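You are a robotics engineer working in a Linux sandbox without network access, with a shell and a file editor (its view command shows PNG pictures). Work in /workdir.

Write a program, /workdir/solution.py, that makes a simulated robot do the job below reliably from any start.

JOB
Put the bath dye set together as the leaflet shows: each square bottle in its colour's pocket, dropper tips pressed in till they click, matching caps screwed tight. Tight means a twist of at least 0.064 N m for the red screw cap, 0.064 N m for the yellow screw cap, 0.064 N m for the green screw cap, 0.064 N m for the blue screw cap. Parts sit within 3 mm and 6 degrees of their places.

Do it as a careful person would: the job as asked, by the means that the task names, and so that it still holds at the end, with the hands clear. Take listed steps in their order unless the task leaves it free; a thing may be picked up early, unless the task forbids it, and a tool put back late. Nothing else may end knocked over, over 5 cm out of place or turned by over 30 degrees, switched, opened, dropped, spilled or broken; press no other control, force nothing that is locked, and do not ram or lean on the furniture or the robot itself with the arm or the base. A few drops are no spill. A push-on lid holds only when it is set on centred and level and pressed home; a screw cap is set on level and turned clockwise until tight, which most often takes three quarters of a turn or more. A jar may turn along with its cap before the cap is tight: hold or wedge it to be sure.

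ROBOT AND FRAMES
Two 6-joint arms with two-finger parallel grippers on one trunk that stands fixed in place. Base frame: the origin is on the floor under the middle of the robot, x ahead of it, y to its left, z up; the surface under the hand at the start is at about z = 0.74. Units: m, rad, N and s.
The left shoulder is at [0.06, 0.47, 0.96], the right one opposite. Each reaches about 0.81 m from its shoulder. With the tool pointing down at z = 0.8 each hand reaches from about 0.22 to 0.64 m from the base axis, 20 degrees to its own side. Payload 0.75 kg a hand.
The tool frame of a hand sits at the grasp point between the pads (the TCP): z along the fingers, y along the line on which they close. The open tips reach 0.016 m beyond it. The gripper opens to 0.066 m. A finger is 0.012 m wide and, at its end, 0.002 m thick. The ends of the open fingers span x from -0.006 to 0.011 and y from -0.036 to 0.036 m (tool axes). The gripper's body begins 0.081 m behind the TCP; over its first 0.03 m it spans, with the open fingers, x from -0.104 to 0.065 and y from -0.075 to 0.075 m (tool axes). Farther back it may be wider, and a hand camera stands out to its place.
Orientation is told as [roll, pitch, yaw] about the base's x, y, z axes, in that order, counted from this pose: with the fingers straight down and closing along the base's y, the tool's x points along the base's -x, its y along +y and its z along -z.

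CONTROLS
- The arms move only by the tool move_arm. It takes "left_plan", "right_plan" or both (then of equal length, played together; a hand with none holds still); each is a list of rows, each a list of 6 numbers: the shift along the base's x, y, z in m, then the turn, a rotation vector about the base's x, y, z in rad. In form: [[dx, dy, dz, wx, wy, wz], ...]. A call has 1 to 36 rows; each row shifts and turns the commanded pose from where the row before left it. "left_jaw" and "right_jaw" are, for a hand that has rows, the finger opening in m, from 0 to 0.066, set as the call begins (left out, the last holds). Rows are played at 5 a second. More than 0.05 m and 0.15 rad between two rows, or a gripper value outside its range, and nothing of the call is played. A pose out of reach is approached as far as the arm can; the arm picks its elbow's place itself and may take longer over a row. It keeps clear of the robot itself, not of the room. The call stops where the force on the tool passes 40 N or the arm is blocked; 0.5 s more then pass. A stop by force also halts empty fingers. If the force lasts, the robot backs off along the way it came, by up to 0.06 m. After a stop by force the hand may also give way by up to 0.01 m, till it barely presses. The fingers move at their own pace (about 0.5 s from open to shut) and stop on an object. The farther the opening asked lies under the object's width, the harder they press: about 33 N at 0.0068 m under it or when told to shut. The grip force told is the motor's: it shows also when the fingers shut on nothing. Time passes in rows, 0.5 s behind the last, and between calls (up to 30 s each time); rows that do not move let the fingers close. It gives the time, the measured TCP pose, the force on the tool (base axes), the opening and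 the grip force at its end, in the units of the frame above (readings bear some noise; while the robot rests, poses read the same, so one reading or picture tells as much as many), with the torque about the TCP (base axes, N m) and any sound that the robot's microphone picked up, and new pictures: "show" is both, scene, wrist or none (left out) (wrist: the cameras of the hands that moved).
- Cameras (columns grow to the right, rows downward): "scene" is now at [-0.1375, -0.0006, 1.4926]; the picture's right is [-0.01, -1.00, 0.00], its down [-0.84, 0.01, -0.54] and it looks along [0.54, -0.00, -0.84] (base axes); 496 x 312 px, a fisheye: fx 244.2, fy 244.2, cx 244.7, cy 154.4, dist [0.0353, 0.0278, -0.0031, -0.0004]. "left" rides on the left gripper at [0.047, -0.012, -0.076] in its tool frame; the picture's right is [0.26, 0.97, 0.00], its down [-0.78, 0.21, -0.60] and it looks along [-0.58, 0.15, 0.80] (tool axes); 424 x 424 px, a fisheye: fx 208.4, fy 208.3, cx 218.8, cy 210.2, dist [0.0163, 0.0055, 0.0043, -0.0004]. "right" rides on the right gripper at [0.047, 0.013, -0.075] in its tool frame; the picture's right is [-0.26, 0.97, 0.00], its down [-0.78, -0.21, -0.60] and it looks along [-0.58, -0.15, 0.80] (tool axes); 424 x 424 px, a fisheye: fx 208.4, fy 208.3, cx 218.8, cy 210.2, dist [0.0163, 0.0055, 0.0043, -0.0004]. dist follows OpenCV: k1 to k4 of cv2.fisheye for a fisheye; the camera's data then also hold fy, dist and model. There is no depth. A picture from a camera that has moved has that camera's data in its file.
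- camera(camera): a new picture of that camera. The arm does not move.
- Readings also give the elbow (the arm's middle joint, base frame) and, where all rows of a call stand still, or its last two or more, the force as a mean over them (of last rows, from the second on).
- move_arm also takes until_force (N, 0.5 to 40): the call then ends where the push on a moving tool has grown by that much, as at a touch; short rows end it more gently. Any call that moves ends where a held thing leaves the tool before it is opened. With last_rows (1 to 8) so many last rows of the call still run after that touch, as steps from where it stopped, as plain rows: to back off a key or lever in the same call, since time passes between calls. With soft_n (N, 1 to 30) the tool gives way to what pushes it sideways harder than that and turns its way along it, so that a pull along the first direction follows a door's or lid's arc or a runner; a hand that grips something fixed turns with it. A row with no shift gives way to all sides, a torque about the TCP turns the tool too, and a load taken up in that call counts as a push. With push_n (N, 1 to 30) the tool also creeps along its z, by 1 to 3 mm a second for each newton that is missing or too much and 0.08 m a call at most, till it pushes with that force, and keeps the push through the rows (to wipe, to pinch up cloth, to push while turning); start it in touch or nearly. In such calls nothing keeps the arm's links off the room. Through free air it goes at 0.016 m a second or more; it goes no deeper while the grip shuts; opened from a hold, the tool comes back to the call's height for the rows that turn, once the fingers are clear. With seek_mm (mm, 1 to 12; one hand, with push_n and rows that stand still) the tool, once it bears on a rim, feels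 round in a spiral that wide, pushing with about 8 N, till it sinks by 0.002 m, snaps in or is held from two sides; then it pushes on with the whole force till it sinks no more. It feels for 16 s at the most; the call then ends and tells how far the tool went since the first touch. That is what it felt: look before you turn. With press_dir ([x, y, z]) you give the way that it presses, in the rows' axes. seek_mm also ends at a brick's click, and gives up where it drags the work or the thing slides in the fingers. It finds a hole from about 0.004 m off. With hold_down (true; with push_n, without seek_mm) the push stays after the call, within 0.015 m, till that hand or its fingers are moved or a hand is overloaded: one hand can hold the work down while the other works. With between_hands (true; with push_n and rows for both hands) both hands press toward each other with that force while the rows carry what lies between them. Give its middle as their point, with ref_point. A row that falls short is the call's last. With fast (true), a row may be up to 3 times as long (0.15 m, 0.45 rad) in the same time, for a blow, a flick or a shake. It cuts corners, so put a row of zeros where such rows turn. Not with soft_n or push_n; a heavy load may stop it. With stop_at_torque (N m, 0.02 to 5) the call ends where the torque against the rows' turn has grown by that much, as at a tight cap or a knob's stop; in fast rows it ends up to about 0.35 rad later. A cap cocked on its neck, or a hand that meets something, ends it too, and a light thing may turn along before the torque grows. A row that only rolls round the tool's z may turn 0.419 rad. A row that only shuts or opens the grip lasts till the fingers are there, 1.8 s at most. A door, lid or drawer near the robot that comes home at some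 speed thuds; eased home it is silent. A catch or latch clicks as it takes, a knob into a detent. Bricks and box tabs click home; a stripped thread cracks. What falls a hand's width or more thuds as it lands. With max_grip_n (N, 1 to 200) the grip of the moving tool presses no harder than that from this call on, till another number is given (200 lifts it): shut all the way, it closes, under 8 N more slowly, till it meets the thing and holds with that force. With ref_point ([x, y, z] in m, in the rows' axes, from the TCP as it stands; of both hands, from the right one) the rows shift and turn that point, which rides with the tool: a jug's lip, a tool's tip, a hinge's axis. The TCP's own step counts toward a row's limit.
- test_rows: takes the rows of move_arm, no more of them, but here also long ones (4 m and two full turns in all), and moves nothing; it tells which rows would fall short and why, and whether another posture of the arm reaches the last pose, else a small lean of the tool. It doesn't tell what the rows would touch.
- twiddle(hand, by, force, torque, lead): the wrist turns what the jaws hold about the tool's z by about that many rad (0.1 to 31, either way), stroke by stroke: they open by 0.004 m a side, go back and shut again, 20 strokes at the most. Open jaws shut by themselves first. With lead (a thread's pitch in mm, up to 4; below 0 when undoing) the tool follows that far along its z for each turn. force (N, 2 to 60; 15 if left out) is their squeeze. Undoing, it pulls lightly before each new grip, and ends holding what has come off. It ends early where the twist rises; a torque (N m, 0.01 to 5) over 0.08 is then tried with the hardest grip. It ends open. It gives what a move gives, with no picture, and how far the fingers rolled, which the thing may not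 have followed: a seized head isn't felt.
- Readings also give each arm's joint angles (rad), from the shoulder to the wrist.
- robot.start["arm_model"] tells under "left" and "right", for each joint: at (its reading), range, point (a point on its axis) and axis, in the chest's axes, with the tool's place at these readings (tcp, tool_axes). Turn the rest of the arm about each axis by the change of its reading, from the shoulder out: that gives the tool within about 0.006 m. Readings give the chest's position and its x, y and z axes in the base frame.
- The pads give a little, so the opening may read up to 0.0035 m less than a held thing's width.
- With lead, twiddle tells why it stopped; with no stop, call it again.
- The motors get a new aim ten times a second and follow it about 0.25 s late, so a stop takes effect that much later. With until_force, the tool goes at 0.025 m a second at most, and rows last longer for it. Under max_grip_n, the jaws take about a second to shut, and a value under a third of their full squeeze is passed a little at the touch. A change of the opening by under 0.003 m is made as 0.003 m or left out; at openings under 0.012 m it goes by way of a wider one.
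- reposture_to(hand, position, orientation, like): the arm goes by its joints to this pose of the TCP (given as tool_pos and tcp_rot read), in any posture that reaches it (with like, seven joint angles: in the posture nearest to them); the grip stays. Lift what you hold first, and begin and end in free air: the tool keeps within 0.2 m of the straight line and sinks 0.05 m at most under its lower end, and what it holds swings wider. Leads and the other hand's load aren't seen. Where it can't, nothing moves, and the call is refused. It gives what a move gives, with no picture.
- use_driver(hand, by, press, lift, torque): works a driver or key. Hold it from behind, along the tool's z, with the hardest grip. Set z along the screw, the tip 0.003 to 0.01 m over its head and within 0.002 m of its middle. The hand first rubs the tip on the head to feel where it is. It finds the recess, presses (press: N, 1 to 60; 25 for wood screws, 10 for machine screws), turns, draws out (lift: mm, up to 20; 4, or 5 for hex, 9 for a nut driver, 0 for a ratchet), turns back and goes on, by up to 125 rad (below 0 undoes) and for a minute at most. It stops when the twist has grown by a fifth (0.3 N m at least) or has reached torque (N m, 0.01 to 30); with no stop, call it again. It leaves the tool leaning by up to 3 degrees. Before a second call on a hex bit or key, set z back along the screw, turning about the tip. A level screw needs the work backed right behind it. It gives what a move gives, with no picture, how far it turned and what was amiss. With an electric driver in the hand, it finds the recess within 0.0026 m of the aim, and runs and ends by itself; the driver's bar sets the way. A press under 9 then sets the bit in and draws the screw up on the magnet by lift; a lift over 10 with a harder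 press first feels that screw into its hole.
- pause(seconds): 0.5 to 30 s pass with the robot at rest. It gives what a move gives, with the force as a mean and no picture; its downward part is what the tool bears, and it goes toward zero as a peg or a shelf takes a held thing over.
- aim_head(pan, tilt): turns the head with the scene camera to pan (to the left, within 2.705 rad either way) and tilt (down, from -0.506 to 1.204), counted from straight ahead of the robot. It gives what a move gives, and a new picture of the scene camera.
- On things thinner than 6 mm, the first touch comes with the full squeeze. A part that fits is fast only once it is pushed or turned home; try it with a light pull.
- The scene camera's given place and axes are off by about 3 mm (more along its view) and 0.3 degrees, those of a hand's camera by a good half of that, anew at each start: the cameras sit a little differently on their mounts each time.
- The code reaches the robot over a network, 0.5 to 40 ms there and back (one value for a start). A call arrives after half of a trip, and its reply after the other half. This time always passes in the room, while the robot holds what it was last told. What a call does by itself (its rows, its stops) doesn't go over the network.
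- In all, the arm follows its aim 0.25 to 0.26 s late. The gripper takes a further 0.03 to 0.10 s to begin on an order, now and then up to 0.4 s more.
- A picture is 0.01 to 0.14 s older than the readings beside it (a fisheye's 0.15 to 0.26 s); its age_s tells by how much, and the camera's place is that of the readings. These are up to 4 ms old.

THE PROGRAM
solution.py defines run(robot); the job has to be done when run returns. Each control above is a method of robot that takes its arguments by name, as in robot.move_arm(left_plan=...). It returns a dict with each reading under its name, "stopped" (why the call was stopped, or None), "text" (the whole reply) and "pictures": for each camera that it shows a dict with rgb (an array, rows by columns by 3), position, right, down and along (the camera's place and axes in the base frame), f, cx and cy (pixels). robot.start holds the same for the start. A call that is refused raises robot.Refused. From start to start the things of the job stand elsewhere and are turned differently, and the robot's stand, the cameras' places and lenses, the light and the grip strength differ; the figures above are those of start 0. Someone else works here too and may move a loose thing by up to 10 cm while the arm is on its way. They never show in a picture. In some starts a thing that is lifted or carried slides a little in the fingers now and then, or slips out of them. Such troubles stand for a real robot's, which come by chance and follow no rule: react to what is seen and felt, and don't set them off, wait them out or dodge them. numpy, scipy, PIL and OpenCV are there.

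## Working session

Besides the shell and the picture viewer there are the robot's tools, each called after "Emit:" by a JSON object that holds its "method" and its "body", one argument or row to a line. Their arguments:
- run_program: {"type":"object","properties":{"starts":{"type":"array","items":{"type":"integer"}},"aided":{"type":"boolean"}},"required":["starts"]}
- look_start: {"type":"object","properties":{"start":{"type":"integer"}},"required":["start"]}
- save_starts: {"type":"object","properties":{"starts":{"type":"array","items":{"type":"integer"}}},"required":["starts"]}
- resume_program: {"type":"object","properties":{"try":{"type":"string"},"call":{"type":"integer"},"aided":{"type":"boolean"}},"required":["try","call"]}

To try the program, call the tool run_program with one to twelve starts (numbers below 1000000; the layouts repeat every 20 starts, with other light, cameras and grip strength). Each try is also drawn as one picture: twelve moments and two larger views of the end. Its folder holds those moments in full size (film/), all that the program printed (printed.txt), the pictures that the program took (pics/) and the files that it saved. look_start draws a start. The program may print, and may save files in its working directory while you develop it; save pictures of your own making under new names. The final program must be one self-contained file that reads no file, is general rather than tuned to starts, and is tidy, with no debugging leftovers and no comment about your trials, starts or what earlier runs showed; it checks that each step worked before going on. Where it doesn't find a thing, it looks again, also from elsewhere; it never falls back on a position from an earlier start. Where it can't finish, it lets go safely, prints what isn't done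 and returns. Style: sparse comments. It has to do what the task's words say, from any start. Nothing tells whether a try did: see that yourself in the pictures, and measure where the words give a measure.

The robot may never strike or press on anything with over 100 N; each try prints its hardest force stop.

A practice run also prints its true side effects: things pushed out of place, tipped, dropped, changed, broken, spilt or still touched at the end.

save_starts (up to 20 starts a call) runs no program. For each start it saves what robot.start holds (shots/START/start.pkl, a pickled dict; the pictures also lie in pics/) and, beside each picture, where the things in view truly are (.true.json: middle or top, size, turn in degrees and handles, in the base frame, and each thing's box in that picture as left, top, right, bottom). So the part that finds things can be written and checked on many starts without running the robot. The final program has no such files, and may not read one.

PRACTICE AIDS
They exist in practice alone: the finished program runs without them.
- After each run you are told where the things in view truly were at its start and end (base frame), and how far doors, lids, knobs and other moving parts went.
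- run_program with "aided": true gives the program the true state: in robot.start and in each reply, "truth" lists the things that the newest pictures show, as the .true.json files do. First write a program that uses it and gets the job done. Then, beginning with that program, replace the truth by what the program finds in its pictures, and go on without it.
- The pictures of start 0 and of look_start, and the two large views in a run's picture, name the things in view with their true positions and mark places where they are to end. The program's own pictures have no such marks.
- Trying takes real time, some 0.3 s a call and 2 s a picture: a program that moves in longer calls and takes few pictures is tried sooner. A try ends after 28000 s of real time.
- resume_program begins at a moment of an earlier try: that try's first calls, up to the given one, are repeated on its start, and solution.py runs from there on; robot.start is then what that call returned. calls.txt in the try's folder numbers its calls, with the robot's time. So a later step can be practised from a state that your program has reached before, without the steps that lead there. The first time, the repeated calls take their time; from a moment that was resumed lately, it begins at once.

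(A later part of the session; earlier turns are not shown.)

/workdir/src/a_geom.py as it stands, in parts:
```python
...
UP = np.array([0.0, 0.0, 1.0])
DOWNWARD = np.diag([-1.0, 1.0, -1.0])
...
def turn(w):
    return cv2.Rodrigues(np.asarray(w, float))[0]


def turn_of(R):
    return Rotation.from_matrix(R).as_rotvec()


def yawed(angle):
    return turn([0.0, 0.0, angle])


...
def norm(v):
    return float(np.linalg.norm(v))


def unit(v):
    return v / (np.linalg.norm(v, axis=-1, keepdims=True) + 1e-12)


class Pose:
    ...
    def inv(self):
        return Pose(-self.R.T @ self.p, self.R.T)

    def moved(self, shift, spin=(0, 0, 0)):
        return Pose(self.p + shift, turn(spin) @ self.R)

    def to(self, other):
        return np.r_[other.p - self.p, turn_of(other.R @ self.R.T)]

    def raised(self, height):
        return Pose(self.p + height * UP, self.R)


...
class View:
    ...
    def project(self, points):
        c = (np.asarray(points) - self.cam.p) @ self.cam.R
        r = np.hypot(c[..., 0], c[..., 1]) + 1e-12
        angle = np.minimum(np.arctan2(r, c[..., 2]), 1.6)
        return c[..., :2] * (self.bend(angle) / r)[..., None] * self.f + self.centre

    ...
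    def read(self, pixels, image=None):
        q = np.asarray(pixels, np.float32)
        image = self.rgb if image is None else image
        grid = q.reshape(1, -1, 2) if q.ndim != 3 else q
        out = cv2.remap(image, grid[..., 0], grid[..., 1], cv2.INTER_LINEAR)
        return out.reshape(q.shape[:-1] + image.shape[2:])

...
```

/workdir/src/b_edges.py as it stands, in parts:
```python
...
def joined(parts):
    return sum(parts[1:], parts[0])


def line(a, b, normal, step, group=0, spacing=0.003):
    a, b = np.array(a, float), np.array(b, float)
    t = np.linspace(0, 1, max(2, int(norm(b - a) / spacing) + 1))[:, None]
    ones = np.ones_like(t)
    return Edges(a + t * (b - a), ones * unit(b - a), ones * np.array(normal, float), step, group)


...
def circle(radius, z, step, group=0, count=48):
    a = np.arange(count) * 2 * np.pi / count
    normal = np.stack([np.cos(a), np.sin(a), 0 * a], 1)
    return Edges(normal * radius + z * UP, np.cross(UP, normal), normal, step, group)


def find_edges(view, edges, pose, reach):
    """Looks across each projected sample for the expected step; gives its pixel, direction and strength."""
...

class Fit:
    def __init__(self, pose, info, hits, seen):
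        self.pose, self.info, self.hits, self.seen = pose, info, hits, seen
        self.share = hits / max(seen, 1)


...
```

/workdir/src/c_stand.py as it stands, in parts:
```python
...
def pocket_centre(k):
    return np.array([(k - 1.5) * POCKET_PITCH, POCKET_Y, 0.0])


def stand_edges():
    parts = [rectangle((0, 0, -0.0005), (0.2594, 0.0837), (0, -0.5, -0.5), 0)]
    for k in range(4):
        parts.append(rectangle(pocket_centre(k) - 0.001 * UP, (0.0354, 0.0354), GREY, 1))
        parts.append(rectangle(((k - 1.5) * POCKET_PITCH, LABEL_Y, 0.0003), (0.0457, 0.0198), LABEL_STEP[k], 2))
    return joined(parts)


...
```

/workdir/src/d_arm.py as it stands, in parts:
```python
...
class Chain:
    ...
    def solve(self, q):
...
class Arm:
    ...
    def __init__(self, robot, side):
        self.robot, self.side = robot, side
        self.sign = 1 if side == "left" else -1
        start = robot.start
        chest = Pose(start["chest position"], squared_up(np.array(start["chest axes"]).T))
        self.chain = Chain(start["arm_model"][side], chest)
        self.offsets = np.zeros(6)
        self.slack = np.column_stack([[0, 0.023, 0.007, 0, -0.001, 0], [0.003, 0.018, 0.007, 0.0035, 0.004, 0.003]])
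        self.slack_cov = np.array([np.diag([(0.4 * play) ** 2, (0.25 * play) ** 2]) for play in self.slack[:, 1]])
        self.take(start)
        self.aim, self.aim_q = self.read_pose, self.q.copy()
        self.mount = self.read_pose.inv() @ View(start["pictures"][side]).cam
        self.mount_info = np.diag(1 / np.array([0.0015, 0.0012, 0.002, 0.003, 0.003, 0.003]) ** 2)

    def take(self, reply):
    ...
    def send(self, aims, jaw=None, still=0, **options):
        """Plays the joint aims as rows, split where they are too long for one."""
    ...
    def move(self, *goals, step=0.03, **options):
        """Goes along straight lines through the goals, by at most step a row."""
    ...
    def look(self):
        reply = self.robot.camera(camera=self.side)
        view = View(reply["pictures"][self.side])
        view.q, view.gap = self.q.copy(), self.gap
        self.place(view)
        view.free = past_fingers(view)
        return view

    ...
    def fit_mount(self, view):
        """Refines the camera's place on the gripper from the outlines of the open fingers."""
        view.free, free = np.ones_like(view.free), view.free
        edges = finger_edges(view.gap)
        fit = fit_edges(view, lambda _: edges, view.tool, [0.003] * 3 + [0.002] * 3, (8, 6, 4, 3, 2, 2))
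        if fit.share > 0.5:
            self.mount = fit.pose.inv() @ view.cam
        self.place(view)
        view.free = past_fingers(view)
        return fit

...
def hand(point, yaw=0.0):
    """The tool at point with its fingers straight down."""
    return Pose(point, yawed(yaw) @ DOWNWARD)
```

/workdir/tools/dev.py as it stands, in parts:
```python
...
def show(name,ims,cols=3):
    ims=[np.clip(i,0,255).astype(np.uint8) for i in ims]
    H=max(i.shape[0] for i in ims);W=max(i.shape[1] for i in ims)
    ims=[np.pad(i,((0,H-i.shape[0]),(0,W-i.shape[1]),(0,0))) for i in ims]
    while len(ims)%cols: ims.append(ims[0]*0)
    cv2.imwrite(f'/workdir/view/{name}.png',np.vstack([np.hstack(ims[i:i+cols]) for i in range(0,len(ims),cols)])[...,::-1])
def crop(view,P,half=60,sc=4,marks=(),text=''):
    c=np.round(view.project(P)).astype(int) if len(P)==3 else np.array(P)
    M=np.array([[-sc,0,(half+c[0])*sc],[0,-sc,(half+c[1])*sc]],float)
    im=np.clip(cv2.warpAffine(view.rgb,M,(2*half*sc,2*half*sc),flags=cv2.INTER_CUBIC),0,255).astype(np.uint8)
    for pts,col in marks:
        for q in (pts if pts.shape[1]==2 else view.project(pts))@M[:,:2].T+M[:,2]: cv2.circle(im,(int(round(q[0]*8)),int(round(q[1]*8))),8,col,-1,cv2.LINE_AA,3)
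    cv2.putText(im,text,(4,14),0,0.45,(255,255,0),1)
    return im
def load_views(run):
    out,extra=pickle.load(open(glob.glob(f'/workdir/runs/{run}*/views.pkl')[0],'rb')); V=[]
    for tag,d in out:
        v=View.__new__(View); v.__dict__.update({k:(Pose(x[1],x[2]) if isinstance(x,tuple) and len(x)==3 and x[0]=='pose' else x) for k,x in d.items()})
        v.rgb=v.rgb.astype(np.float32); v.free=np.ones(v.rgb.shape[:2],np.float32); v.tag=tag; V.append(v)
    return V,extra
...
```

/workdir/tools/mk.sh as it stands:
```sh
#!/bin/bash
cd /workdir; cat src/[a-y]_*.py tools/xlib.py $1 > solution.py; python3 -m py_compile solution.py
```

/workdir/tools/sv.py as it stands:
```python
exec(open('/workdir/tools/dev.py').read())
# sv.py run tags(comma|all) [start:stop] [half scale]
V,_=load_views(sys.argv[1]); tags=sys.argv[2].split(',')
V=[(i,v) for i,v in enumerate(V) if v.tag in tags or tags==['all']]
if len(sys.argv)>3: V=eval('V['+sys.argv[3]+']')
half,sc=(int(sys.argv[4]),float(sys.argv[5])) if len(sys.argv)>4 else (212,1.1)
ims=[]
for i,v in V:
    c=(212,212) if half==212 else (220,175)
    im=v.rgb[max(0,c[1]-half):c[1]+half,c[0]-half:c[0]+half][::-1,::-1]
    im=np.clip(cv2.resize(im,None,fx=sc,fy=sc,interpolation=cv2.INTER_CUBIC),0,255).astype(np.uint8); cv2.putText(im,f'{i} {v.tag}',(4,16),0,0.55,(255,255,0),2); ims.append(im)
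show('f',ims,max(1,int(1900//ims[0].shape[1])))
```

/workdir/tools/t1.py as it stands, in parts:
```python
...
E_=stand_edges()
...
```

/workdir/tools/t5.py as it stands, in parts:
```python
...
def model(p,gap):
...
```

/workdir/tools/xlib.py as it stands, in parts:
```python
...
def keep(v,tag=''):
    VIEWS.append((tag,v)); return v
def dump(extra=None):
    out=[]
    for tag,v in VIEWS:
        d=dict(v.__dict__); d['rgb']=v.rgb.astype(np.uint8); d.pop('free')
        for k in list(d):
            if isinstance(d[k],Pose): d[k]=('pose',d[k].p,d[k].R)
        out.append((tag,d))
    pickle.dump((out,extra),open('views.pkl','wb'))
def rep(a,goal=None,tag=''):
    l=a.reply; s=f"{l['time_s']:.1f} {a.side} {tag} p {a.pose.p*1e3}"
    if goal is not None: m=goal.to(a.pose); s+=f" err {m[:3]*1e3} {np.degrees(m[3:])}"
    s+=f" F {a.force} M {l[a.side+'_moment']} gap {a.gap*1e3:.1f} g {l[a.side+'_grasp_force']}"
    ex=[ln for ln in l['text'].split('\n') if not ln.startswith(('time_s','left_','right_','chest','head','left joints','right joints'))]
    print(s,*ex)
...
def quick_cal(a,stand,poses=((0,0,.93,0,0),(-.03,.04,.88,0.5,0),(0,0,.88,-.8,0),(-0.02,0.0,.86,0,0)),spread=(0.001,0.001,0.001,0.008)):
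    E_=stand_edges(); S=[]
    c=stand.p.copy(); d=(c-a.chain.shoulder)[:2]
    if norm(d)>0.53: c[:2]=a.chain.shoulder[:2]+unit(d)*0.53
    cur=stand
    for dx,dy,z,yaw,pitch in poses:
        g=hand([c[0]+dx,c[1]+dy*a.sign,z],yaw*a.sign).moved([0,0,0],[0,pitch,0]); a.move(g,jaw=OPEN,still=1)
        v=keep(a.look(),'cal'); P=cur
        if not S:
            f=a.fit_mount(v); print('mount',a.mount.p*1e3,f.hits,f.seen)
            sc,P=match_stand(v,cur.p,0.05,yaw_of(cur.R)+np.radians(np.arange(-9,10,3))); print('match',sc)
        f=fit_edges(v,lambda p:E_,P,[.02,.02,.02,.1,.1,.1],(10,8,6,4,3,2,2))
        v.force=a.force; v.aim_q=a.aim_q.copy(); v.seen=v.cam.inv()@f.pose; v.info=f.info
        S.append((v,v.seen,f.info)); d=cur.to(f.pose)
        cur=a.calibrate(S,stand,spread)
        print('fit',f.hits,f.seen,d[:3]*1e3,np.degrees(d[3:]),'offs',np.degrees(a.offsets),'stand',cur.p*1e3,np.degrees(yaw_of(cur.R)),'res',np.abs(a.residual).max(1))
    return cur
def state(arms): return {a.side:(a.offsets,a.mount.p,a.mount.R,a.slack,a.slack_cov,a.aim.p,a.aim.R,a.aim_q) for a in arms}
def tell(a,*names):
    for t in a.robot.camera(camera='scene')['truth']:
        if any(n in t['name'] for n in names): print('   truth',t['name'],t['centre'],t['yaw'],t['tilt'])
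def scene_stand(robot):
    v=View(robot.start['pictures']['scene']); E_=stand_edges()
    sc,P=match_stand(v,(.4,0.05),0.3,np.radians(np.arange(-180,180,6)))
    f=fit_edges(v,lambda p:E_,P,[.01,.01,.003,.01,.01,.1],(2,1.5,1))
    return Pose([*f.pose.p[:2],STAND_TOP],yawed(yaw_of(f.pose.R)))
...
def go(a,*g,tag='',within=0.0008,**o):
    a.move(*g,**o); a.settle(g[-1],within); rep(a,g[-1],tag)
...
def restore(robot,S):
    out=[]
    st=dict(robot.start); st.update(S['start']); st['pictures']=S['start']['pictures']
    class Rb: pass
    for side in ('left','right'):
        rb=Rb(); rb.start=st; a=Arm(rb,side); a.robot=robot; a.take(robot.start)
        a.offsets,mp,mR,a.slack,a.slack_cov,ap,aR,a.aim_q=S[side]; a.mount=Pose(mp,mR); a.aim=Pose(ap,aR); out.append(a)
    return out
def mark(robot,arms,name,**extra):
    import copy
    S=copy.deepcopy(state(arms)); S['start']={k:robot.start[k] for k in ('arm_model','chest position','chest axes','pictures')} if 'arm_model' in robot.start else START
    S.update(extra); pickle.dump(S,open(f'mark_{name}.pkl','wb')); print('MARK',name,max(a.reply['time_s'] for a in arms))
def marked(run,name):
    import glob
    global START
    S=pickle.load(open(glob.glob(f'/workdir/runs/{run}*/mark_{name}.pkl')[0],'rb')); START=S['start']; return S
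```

View /workdir/view/f.png

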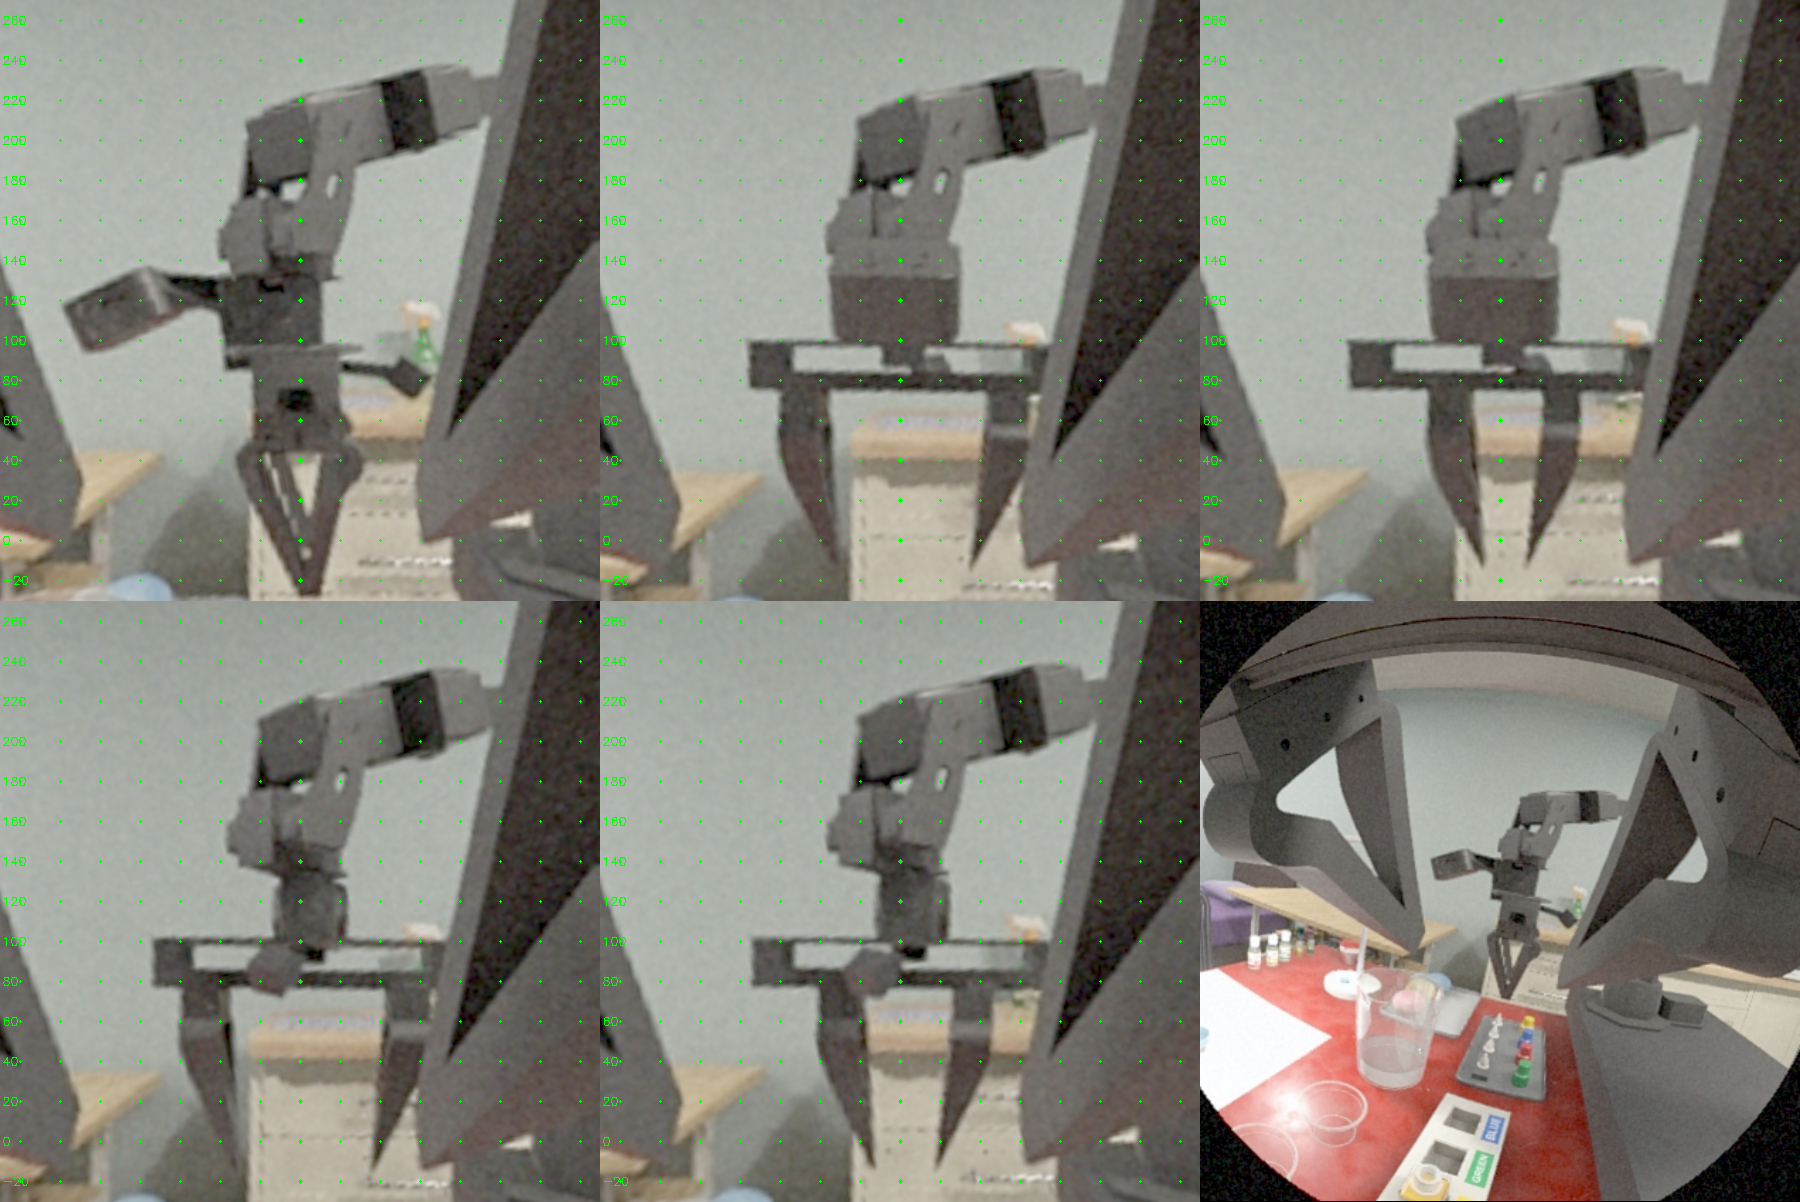

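View /workdir/runs/011_start7/film.png

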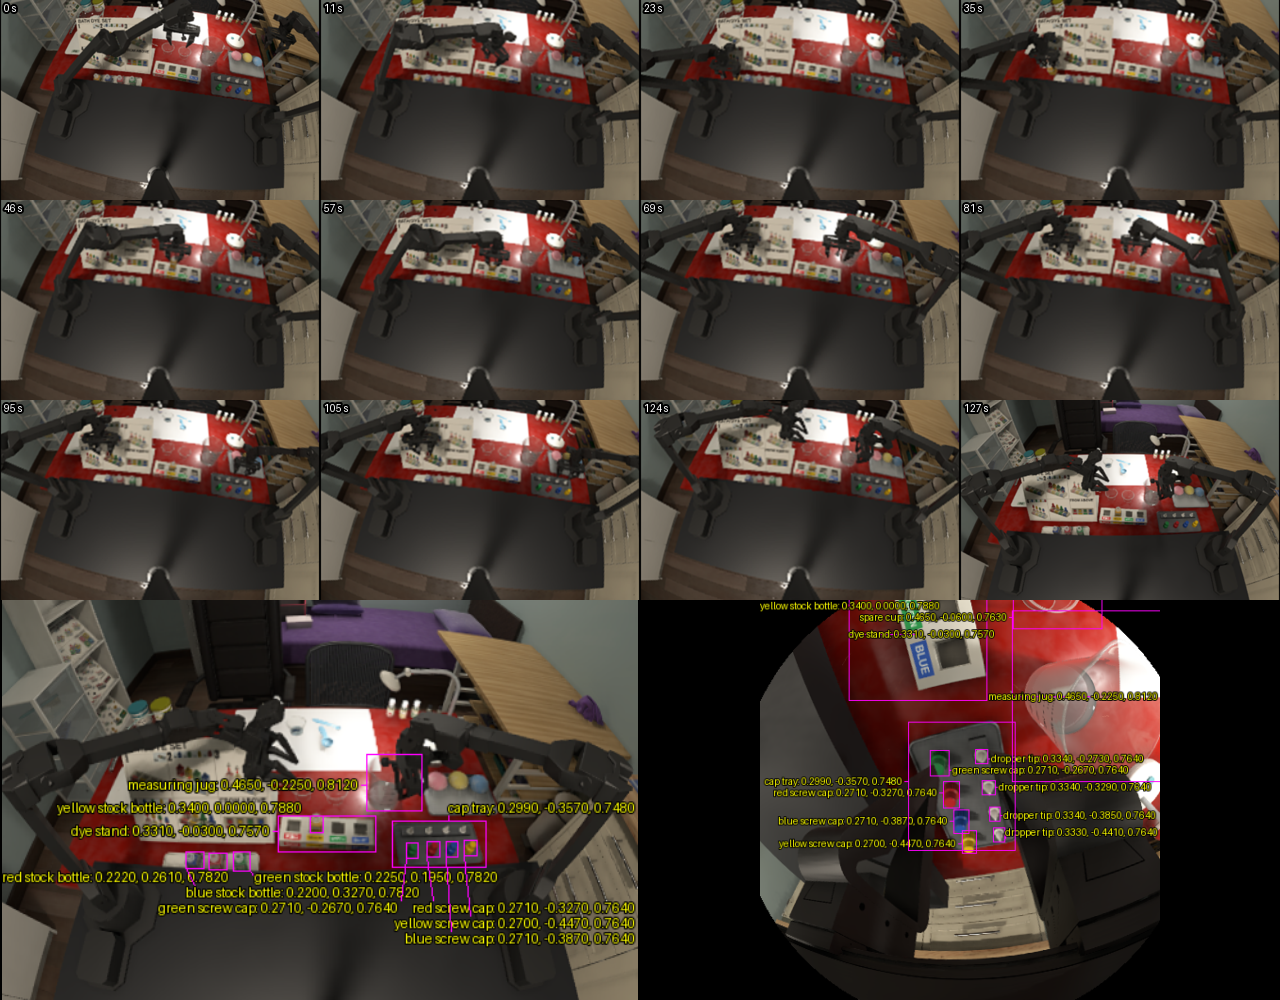

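```bash
cd /workdir; python3 - <<'E'
s=open('src/b_edges.py').read()
i=s.index('class Fit:')
s=s[:i]+'''def information(sigma):
    return np.diag(1 / np.asarray(sigma, float) ** 2)


def loosened(info, sigma):
    return np.linalg.inv(np.linalg.inv(info + 1e-3 * np.eye(6)) + np.diag(np.asarray(sigma, float) ** 2))


class Fit:
    """A pose found in a picture; info is what that picture tells of it, known includes the prior."""

    def __init__(self, pose, info, known, hits, seen):
        self.pose, self.info, self.known, self.hits, self.seen = pose, info, known, hits, seen
        self.share = hits / max(seen, 1)


def fit_edges(view, model, prior, known, reaches=(6, 4, 3, 2, 2), floor=5.0, start=None):
    """Refines a pose so that the edges of model(eye), eye being the camera in the thing's frame, meet the picture's.

    known is the prior's information on shifts along, then turns about, the thing's own axes.
    Each group of edges may lie a little outward or inward, as blur and glare make it.
    """
    pose, bias = start or prior, np.zeros(4)
    weight = np.diag(np.r_[np.zeros(6), np.full(4, 1 / 0.25 ** 2)])
    weight[:6, :6] = known
    for reach in reaches:
        edges = model(pose.inv()(view.cam.p))
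        found, across, strength, seen = find_edges(view, edges, pose, reach)
        use = strength > floor
        if use.sum() < 6:
            return Fit(prior, np.zeros((6, 6)), known, 0, int(seen.sum()))
        point, found, across = edges.point[use], found[use], across[use]
        groups = np.eye(4)[edges.group[use]]
        scale = max(0.45, reach / 4)
        for _ in range(3):
            def miss(x):
                return ((view.project((pose @ Pose(x[:3], turn(x[3:])))(point)) - found) * across).sum(1)
            r = miss(np.zeros(6))
            J = np.column_stack([(miss(1e-5 * e) - r) / 1e-5 for e in np.eye(6)] + [groups])
            r = r + groups @ bias
            w = 1 / (1 + (r / scale) ** 2) ** 2 / (2 * scale) ** 2
            away = prior.inv() @ pose
            H = J.T @ (J * w[:, None]) + weight
            x = -np.linalg.solve(H, J.T @ (w * r) + weight @ np.r_[away.p, turn_of(away.R), bias])
            pose, bias = pose @ Pose(x[:3], turn(x[3:6])), bias + x[6:]
    total = np.linalg.inv(np.linalg.inv(H)[:6, :6])
    return Fit(pose, total - known, total, int((np.abs(r) < 0.8).sum()), int(seen.sum()))
'''
open('src/b_edges.py','w').write(s)
s=open('src/d_arm.py').read()
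s=s.replace("view.tool, [0.003] * 3 + [0.002] * 3,","view.tool, information([0.003] * 3 + [0.002] * 3),")
s=s.replace("        self.mount_info = np.diag(1 / np.array([0.0015, 0.0012, 0.002, 0.003, 0.003, 0.003]) ** 2)\n","")
open('src/d_arm.py','w').write(s)
s=open('tools/xlib.py').read()
s=s.replace("P,[.02,.02,.02,.1,.1,.1],","P,information([.02,.02,.02,.1,.1,.1]),").replace("P,[.01,.01,.003,.01,.01,.1],","P,information([.01,.01,.003,.01,.01,.1]),")
open('tools/xlib.py','w').write(s)
E
cat > src/c_round.py <<'E'


class Turned:
    """A solid of revolution, given by its profile: (radius, height) in mm, from the bottom up."""

    def __init__(self, profile):
        self.profile = np.array(profile, float) / 1000
        r, z = self.profile.T
        self.normals = unit(np.stack([np.diff(z), -np.diff(r)], 1))

    def radius(self, z):
        r, heights = self.profile.T
        return np.interp(z, heights + 1e-7 * np.arange(len(r)), r, left=-1, right=-1)

    def hides(self, points, eye):
        track = points[:, None] + unit(eye - points)[:, None] * np.arange(0.0008, 0.06, 0.0008)[:, None]
        return (np.hypot(track[..., 0], track[..., 1]) < self.radius(track[..., 2]) - 0.00005).any(1)

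    def outline(self, eye, step=(0, 0, 0), spacing=0.001, group=0):
        """Its silhouette, including the places where it stands out against itself."""
        away, bearing = np.hypot(*eye[:2]), np.arctan2(eye[1], eye[0])
        parts = []
        for i, (r, z) in enumerate(self.profile[1:-1]):
            below, above = self.normals[i], self.normals[i + 1]
            if below[0] * above[1] - below[1] * above[0] > 0:
                ring = circle(r, z, step, group, max(8, int(2 * np.pi * r / spacing)))
                sight = eye - ring.point
                facing = np.stack([(sight * ring.normal).sum(1), sight[:, 2]], 1) @ np.array([below, above]).T > 0
                ring.normal = ring.normal * (below + above)[0] + UP * (below + above)[1]
                parts.append(ring[facing[:, 0] != facing[:, 1]])
        for a, b, (nr, nz) in zip(self.profile, self.profile[1:], self.normals):
            cosine = (nr * a[0] + nz * (a[1] - eye[2])) / (nr * away + 1e-12)
            if abs(cosine) < 0.98 and norm(b - a) > 2 * spacing:
                for angle in bearing + np.array([1, -1]) * np.arccos(cosine):
                    out = np.array([np.cos(angle), np.sin(angle), 0])
                    ends = [out * r + z * UP for r, z in (a + (b - a) * t for t in (0.08, 0.92))]
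                    parts.append(line(*ends, out * nr + nz * UP, step, group, spacing))
        edges = joined(parts)
        return edges[~self.hides(edges.point, eye)]

    def ring(self, eye, radius, z, step=(0, 0, 0), group=1, spacing=0.001):
        edges = circle(radius / 1000, z / 1000, step, group, max(8, int(2 * np.pi * radius / 1000 / spacing)))
        return edges[~self.hides(edges.point, eye)]


TIP = Turned([(0, -10), (5.5, -10), (6.5, -8), (6.5, 0), (9.6, 0), (9.6, 1.2), (6.1, 1.2), (6.1, 10.7), (1.9, 21.9), (0, 21.9)])
CAP = Turned([(0, 0), (13.9, 0), (13.9, 18.5), (10.4, 22), (10.0, 39.5), (8.7, 41), (0, 41)])
E
cat > tools/k4.py <<'E'
exec(open('/workdir/tools/dev.py').read())
V,ex=load_views('010')
ims=[]
for B,p,idx,h,sc in ((TIP,[0.334,-0.385,0.758],(27,28,29,30,31),40,4),(CAP,[0.271,-0.387,0.744],(27,32,33,34,35),53,3)):
  for i in idx:
    v=V[i]; best=None
    for d in [(x,y,z) for x in (-.003,0,.003) for y in (-.003,0,.003) for z in (0,.004)]:
        f=fit_edges(v,B.outline,Pose(np.array(p)+d),information([.005,.005,.005,.01,.01,.01]),(4,3,2,2),floor=3)
        if best is None or f.hits>best.hits: best=f
    f=best; e=B.outline(f.pose.inv()(v.cam.p)); print(i,f.hits,f.seen,(f.pose.p-p)*1e3,np.degrees(turn_of(f.pose.R)))
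    ims.append(crop(v,f.pose((0,0,.01 if B is TIP else .02)),h,sc,[(f.pose(e.point),(255,0,255))],str(i)))
show('f',ims,5)
E
python3 tools/k4.py
```

```text
27 101 106 [2.02 1.2  3.36] [-0.01 -0.03  0.  ]
28 95 101 [1.99 1.28 2.44] [ 0.02 -0.07 -0.  ]
29 84 97 [3.35 1.54 2.68] [0.01 0.01 0.  ]
30 78 113 [2.31 0.81 2.62] [-0.13 -0.08 -0.  ]
31 88 117 [5.81 2.28 1.74] [-0.01  0.07  0.  ]
27 123 178 [3.26 1.09 2.55] [-0.22  0.13  0.  ]
32 120 152 [3.72 3.34 3.67] [ 0.13 -0.23 -0.  ]
33 130 154 [3.63 0.89 1.8 ] [-0.25 -0.15 -0.  ]
34 131 156 [2.51 1.33 1.57] [-0.19 -0.11 -0.  ]
35 131 165 [4.11 1.22 1.49] [-0.12  0.02 -0.  ]
```

View /workdir/view/f.png

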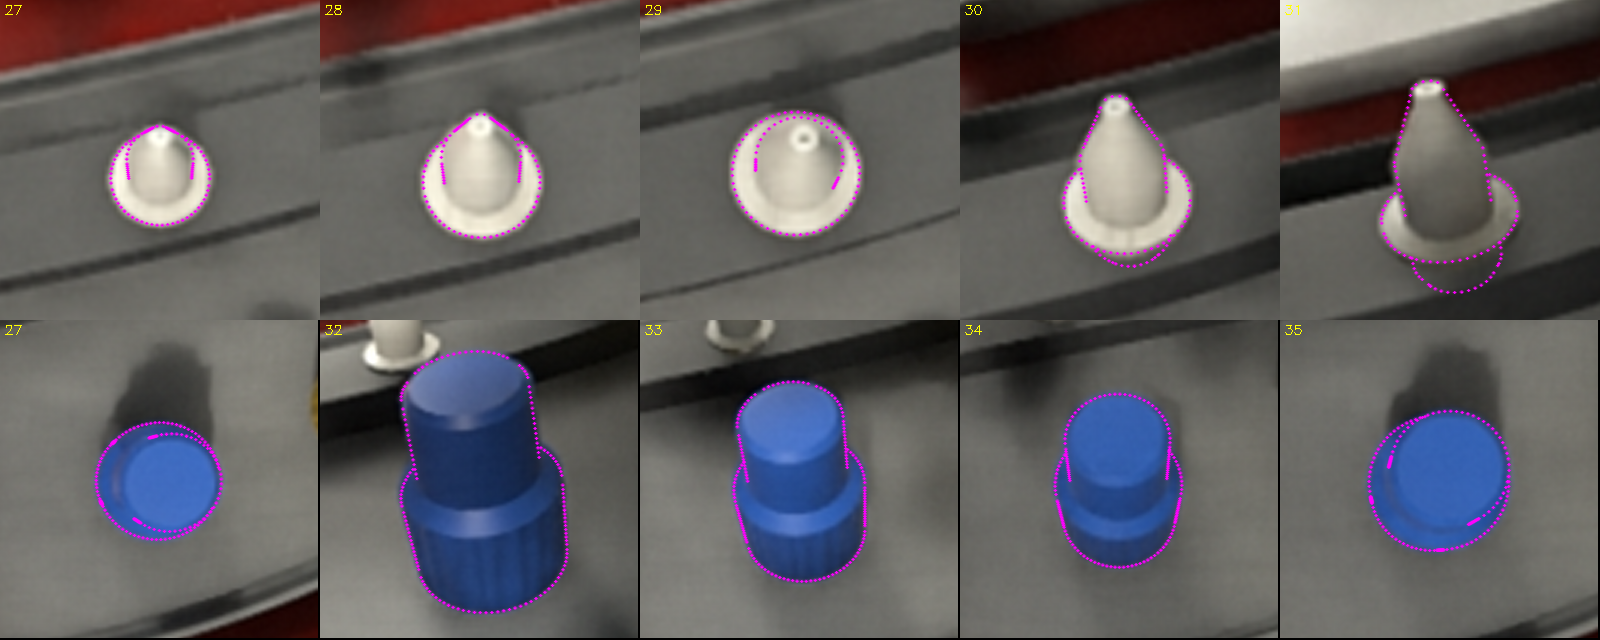

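```bash
cd /workdir; cat >> tools/xlib.py <<'E'
def spot(a,B,P,tag,sig=.004,known=None):
    v=keep(a.look(),tag); best=None
    K=information([sig]*3+[.01]*3) if known is None else loosened(known,[.0007]*3+[.003]*3)
    for d in ([(x,y,0) for x in (-sig,0,sig) for y in (-sig,0,sig)] if known is None else [(0,0,0)]):
        f=fit_edges(v,B.outline,P,K,(4,3,2,2),floor=3,start=P.moved(d))
        if best is None or f.hits>best.hits: best=f
    v.fit=best.pose; print('  spot',tag,best.hits,best.seen,best.pose.p*1e3,np.degrees(turn_of(best.pose.R)),'in tool',a.pose.inv()(best.pose.p)*1e3)
    return best
def pick(a,B,P,depth,opening,yaw=0,tag='',grip=None):
    rel=Pose((0.0034,0,depth),DOWNWARD)
    def tool(P,h=0): return Pose(P.p+h*UP,yawed(yaw))@rel.inv()
    a.move(tool(P,0.06),jaw=opening,still=1); f=spot(a,B,P,tag)
    a.move(tool(f.pose,0.025),step=.015); f=spot(a,B,f.pose,tag,known=f.known)
    go(a,tool(f.pose,0.004),step=.008); f=spot(a,B,f.pose,tag,known=f.known)
    go(a,tool(f.pose),step=.004,within=.001); f=spot(a,B,f.pose,tag,known=f.known)
    a.send([],jaw=0,still=4,**({'max_grip_n':grip} if grip else {})); rep(a,tag='closed')
    rel=a.pose.inv()@f.pose; rel.p[1]=0
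    a.move(a.pose.raised(0.04),step=.01); rep(a,tag='lifted'); f=spot(a,B,a.pose@rel,tag+'held',sig=.001)
    rel=a.pose.inv()@f.pose; return Pose(rel.p,DOWNWARD)
def restand(a,P):
    v=keep(a.look(),'stand'); E_=stand_edges(); f=fit_edges(v,lambda p:E_,P,information([.003,.003,.002,.01,.01,.01]),(4,3,2,2))
    print('  stand',f.hits,f.seen,P.to(f.pose)[:3]*1e3,np.degrees(P.to(f.pose)[3:])); return f.pose
E
cat > tools/e8.py <<'E'
def run(robot):
    S=marked('010','a'); L,R=restore(robot,S); cur=Pose(*S['curR'])
    try:
        a=R
        rel=pick(a,TIP,Pose([.336,-.384,.760]),0.0177,0.03,tag='tip')
        a.move(hand([0.3,-0.38,0.92]),hand([0.3,-0.05,0.92]))
        def tool(h): return Pose(cur(pocket_centre(1)+(0.052+h)*UP))@rel.inv()
        go(a,tool(0.03)); cur=restand(a,cur); spot(a,TIP,a.pose@rel,'over',sig=.001)
        go(a,tool(0.014),step=.005); cur=restand(a,cur); spot(a,TIP,a.pose@rel,'over',sig=.001)
        mark(robot,[L,R],'b',cur=(cur.p,cur.R),rel=(rel.p,rel.R))
        go(a,tool(0.013),step=.005)
        for h in np.arange(0.011,-0.04,-0.003):
            a.move(tool(h),learn=False); rep(a,tool(0),f'down {h:.3f}'); print('      lag',(a.aim_q-a.q)*1e3)
            if h<0 and a.force[2]>30: break
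        keep(a.look(),'pressed'); tell(a,'yellow stock','stand','tip')
        a.move(a.pose,learn=False); a.send([],jaw=0.03,still=2); rep(a); keep(a.look(),'released'); a.move(a.pose.raised(0.03)); spot(a,TIP,Pose(cur(pocket_centre(1)+0.052*UP)),'seated',sig=.002);tell(a,'yellow stock','stand','tip')
        mark(robot,[L,R],'c',cur=(cur.p,cur.R))
    finally: dump((state([L,R])))
E
tools/mk.sh tools/e8.py
```

```text
(no output)
```

Emit:
{"method": "resume_program", "body": {
  "try": "010_start7",
  "call": 109,
  "aided": true
}}

```text
start 7: the program ran to its end; ended at 149 s after 54 calls; force stops 0; side effects: none; picture: runs/012_start7/film.png
truly, at the start (base frame, m): dye stand middle [0.331, -0.03, 0.757], turned -94.0 degrees; red stock bottle middle [0.222, 0.261, 0.782], turned -85.0 degrees; yellow stock bottle middle [0.217, 0.393, 0.782], turned -93.0 degrees; green stock bottle middle [0.225, 0.195, 0.782], turned -84.0 degrees; blue stock bottle middle [0.22, 0.327, 0.782], turned -90.0 degrees; dropper tip middle [0.334, -0.273, 0.764], turned -90.0 degrees; red screw cap middle [0.271, -0.327, 0.764], turned -90.0 degrees; dropper tip middle [0.334, -0.329, 0.764], turned -90.0 degrees; yellow screw cap middle [0.27, -0.447, 0.764], turned -90.0 degrees; dropper tip middle [0.334, -0.385, 0.764], turned -90.0 degrees; green screw cap middle [0.271, -0.267, 0.764], turned -90.0 degrees; dropper tip middle [0.333, -0.441, 0.764], turned -90.0 degrees; blue screw cap middle [0.271, -0.387, 0.764], turned -90.0 degrees; spare cup middle [0.465, -0.06, 0.763], turned -90.0 degrees; spare cup middle [0.48, 0.04, 0.763], turned -90.0 degrees; measuring jug middle [0.465, -0.225, 0.812], turned -90.0 degrees
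truly, at the end (base frame, m): dye stand middle [0.331, -0.03, 0.757], turned -94.0 degrees; red stock bottle middle [0.222, 0.261, 0.782], turned -85.0 degrees; yellow stock bottle middle [0.342, 0.001, 0.788], turned -93.0 degrees; green stock bottle middle [0.225, 0.195, 0.782], turned -84.0 degrees; blue stock bottle middle [0.22, 0.327, 0.782], turned -90.0 degrees; dropper tip middle [0.334, -0.272, 0.764], turned -90.0 degrees; red screw cap middle [0.271, -0.326, 0.764], turned -90.0 degrees; dropper tip middle [0.334, -0.328, 0.764], turned -90.0 degrees; yellow screw cap middle [0.27, -0.446, 0.764], turned -90.0 degrees; dropper tip middle [0.342, 0.001, 0.834], turned -90.0 degrees; green screw cap middle [0.271, -0.266, 0.764], turned -90.0 degrees; dropper tip middle [0.333, -0.44, 0.764], turned -90.0 degrees; blue screw cap middle [0.271, -0.386, 0.764], turned -90.0 degrees; spare cup middle [0.465, -0.06, 0.763], turned -90.0 degrees; spare cup middle [0.48, 0.04, 0.763], turned -90.0 degrees; dye set leaflet middle [0.399, 0.329, 0.873], turned -89.0 degrees
.05, 0.01] gap 11.7 g 24.1
      lag [ -3.26   6.84   8.79   1.55 -11.37  -3.5 ]
138.7 right down -0.007 p [345.13   2.94 849.  ] err [1.06 3.9  5.49] [ 1.36 -0.57 -0.04] F [ 1.4  2.5 18.2] M [-0.27, 0.15, 0.03] gap 11.9 g 23.6
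      lag [-1.75 12.62  6.4  -2.76 -6.77  1.27]
139.7 right down -0.010 p [345.33   3.25 848.71] err [1.25 4.21 5.2 ] [ 1.41 -0.63  0.07] F [-1.8 -1.4 19.3] M [-0.33, 0.2, 0.0] gap 11.8 g 23.9
      lag [ -1.81  15.5   10.29  -6.46 -12.2    3.15]
140.6 right down -0.013 p [346.03   3.07 846.92] err [1.95 4.03 3.41] [ 1.54 -0.85  0.03] F [-4.1 -6.1 17.3] M [-0.15, 0.07, 0.03] gap 11.9 g 24.5
      lag [-1.33 19.55  6.79 -4.17 -8.86  6.08]
141.6 right down -0.016 p [346.33   2.97 846.62] err [2.25 3.93 3.11] [ 1.43 -0.8  -0.15] F [-3.  -2.5 20.3] M [-0.39, 0.17, 0.07] gap 11.9 g 23.9
      lag [ -0.88  20.85  13.69  -3.85 -19.23   3.4 ]
142.5 right down -0.019 p [346.63   3.17 846.63] err [2.55 4.14 3.12] [ 1.54 -0.85 -0.14] F [-3.9 -3.7 24.7] M [-0.42, 0.27, 0.0] gap 11.8 g 23.8
      lag [ -0.52  25.19  15.85  -4.13 -23.52   0.07]
143.5 right down -0.022 p [346.51   3.49 846.55] err [2.44 4.46 3.04] [ 1.78 -1.18  0.27] F [-2.  -5.8 29.7] M [-0.51, 0.3, 0.02] gap 11.9 g 24.0
      lag [  4.32  33.61   9.93  -1.36 -19.49   5.12]
144.4 right down -0.025 p [346.11   3.4  846.56] err [2.04 4.36 3.05] [ 1.73 -1.24  0.1 ] F [-3.3 -4.7 27.7] M [-0.54, 0.25, 0.07] gap 11.9 g 24.1
      lag [ -2.92  38.67  10.77   4.15 -25.6    4.5 ]
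145.6 right down -0.028 p [346.11   3.5  846.46] err [2.03 4.46 2.94] [ 1.96 -1.23  0.11] F [-5.4 -7.7 30.9] M [-0.6, 0.26, 0.04] gap 11.9 g 23.8
      lag [ -2.2   45.05   8.69   1.81 -26.57   2.14]
   truth dye stand [0.331, -0.03, 0.757] -94.0 0
   truth yellow stock bottle [0.342, 0.002, 0.788] -94.0 2
   truth dropper tip [0.334, -0.272, 0.764] -90.0 0
   truth dropper tip [0.334, -0.328, 0.764] -90.0 0
   truth dropper tip [0.343, 0.003, 0.834] -91.0 1
   truth dropper tip [0.333, -0.44, 0.764] -90.0 0
147.5 right  p [344.71   9.12 846.19] F [-5.2 -5.  24.3] M [-0.21, 0.16, -0.05] gap 29.8 g 0.2
  spot seated 49 100 [342.49   1.24 826.17] [-0.1   0.02  0.  ] in tool [ 4.8  -9.29 45.32]
   truth dye stand [0.331, -0.03, 0.757] -94.0 0
   truth yellow stock bottle [0.342, 0.001, 0.788] -93.0 0
   truth dropper tip [0.334, -0.272, 0.764] -90.0 0
   truth dropper tip [0.334, -0.328, 0.764] -90.0 0
   truth dropper tip [0.342, 0.001, 0.834] -90.0 0
   truth dropper tip [0.333, -0.44, 0.764] -90.0 0
MARK c 148.9
```

```bash
cd /workdir; cat runs/012_start7/printed.txt | cut -c1-220 | head -42; python3 tools/sv.py 012 all "0:20" 110 1.7
```

```text
  spot tip 107 113 [ 336.43 -383.39  761.48] [ 0.02  0.01 -0.  ] in tool [ 2.82  0.46 69.06]
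  spot tip 28 101 [ 335.95 -383.32  761.22] [ 0.04 -0.   -0.  ] in tool [ 3.67 -0.55 43.29]
114.2 right  p [ 339.81 -382.64  781.91] err [ 0.47  0.68 -1.01] [-0.03  0.15  0.15] F [-3.7 -1.5  0.5] M [0.06, -0.1, -0.05] gap 30.0 g 0.0
  spot tip 36 104 [ 336.07 -382.98  761.3 ] [ 0.09 -0.01 -0.  ] in tool [ 3.69 -0.32 20.62]
115.2 right  p [ 338.9 -382.3  779.8] err [-0.57  0.68  0.8 ] [ 0.11 -0.02  0.16] F [ 2.4 -0.1  2.8] M [-0.04, 0.15, 0.02] gap 30.0 g 0.1
  spot tip 79 102 [ 334.74 -383.42  760.58] [-0.07  0.02  0.  ] in tool [ 4.18 -1.14 19.22]
116.9 right closed p [ 338.61 -382.58  778.8 ] F [ 2.  -1.3  7.4] M [-0.08, 0.13, 0.02] gap 11.7 g 23.6
118.6 right lifted p [ 339.87 -382.12  820.88] F [-0.9 -0.1 -4. ] M [0.06, -0.13, 0.0] gap 11.7 g 24.1
  spot tipheld 34 34 [ 336.45 -381.54  802.87] [ 0.13 -0.09  0.12] in tool [ 3.48  0.56 18.  ]
128.3 right  p [344.37   0.47 875.48] err [-0.16  0.16  0.6 ] [ 0.3  -0.11 -0.14] F [ 4.8  7.9 -1. ] M [0.0, 0.05, 0.01] gap 11.7 g 24.0
  stand 445 518 [-0.26 -0.55  0.25] [-0.11  0.26 -0.01]
  spot over 31 35 [340.86   0.8  857.58] [ 0.31 -0.08 -0.13] in tool [ 3.54  0.23 17.9 ]
131.9 right  p [344.    -0.35 858.65] err [-0.58 -0.24 -0.39] [-0.01  0.17  0.31] F [1.3 2.2 1.7] M [-0.01, -0.04, 0.01] gap 11.7 g 23.9
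  stand 447 509 [-0.54 -1.05 -1.37] [-0.22  0.2   0.14]
  spot over 29 36 [340.48   0.02 840.57] [-0.01  0.16  0.31] in tool [ 3.46  0.39 18.09]
MARK b 131.9
133.1 right  p [344.4   -0.64 857.26] err [0.22 0.25 0.75] [ 0.01 -0.    0.15] F [ 4.1  7.  -1.3] M [-0.07, 0.07, 0.0] gap 11.7 g 24.1
133.8 right down 0.011 p [344.79  -0.22 855.78] err [ 0.71  0.75 12.27] [ 0.2  -0.22 -0.19] F [1.3 2.8 1.7] M [-0.09, 0.1, -0.01] gap 11.7 g 23.8
      lag [-1.36 -5.23  1.6  -1.26 -4.63  1.57]
134.6 right down 0.008 p [344.79  -0.09 851.47] err [0.71 0.87 7.96] [ 0.14 -0.22 -0.29] F [1.2 1.  2.1] M [-0.1, 0.08, 0.01] gap 11.7 g 23.9
      lag [-1.65 -7.89  2.14  3.18 -3.31 -4.46]
135.3 right down 0.005 p [344.38   0.91 850.97] err [0.3  1.87 7.46] [ 0.31 -0.21 -0.17] F [ 1.1  3.6 11.7] M [-0.18, 0.15, 0.04] gap 11.7 g 24.3
      lag [-2.64 -5.85  6.89  1.49 -7.61 -3.01]
136.1 right down 0.002 p [343.97   1.42 850.68] err [-0.11  2.38  7.17] [ 0.43 -0.32 -0.17] F [ 0.3  3.5 13.9] M [-0.18, 0.11, 0.04] gap 11.7 g 23.5
      lag [ -3.88  -1.42   7.84   2.07 -10.19  -4.4 ]
136.8 right down -0.001 p [343.96   1.62 849.69] err [-0.12  2.59  6.17] [ 0.67 -0.37 -0.17] F [ 0.1  2.7 14.4] M [-0.24, 0.12, 0.06] gap 11.7 g 24.5 heard: snap
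      lag [-3.56  3.45  5.52  0.65 -8.86 -3.62]
137.8 right down -0.004 p [344.65   2.14 849.5 ] err [0.57 3.1  5.99] [ 0.84 -0.54 -0.16] F [-1.5 -2.4 13.2] M [-0.14, 0.05, 0.01] gap 11.7 g 24.1
      lag [ -3.26   6.84   8.79   1.55 -11.37  -3.5 ]
138.7 right down -0.007 p [345.13   2.94 849.  ] err [1.06 3.9  5.49] [ 1.36 -0.57 -0.04] F [ 1.4  2.5 18.2] M [-0.27, 0.15, 0.03] gap 11.9 g 23.6
      lag [-1.75 12.62  6.4  -2.76 -6.77  1.27]
139.7 right down -0.010 p [345.33   3.25 848.71] err [1.25 4.21 5.2 ] [ 1.41 -0.63  0.07] F [-1.8 -1.4 19.3] M [-0.33, 0.2, 0.0] gap 11.8 g 23.9
      lag [ -1.81  15.5   10.29  -6.46 -12.2    3.15]
140.6 right down -0.013 p [346.03   3.07 846.92] err [1.95 4.03 3.41] [ 1.54 -0.85  0.03] F [-4.1 -6.1 17.3] M [-0.15, 0.07, 0.03] gap 11.9 g 24.5
      lag [-1.33 19.55  6.79 -4.17 -8.86  6.08]
141.6 right down -0.016 p [346.33   2.97 846.62] err [2.25 3.93 3.11] [ 1.43 -0.8  -0.15] F [-3.  -2.5 20.3] M [-0.39, 0.17, 0.07] gap 11.9 g 23.9
      lag [ -0.88  20.85  13.69  -3.85 -19.23   3.4 ]
142.5 right down -0.019 p [346.63   3.17 846.63] err [2.55 4.14 3.12] [ 1.54 -0.85 -0.14] F [-3.9 -3.7 24.7] M [-0.42, 0.27, 0.0] gap 11.8 g 23.8
      lag [ -0.52  25.19  15.85  -4.13 -23.52   0.07]
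143.5 right down -0.022 p [346.51   3.49 846.55] err [2.44 4.46 3.04] [ 1.78 -1.18  0.27] F [-2.  -5.8 29.7] M [-0.51, 0.3, 0.02] gap 11.9 g 24.0
      lag [  4.32  33.61   9.93  -1.36 -19.49   5.12]
144.4 right down -0.025 p [346.11   3.4  846.56] err [2.04 4.36 3.05] [ 1.73 -1.24  0.1 ] F [-3.3 -4.7 27.7] M [-0.54, 0.25, 0.07] gap 11.9 g 24.1
```

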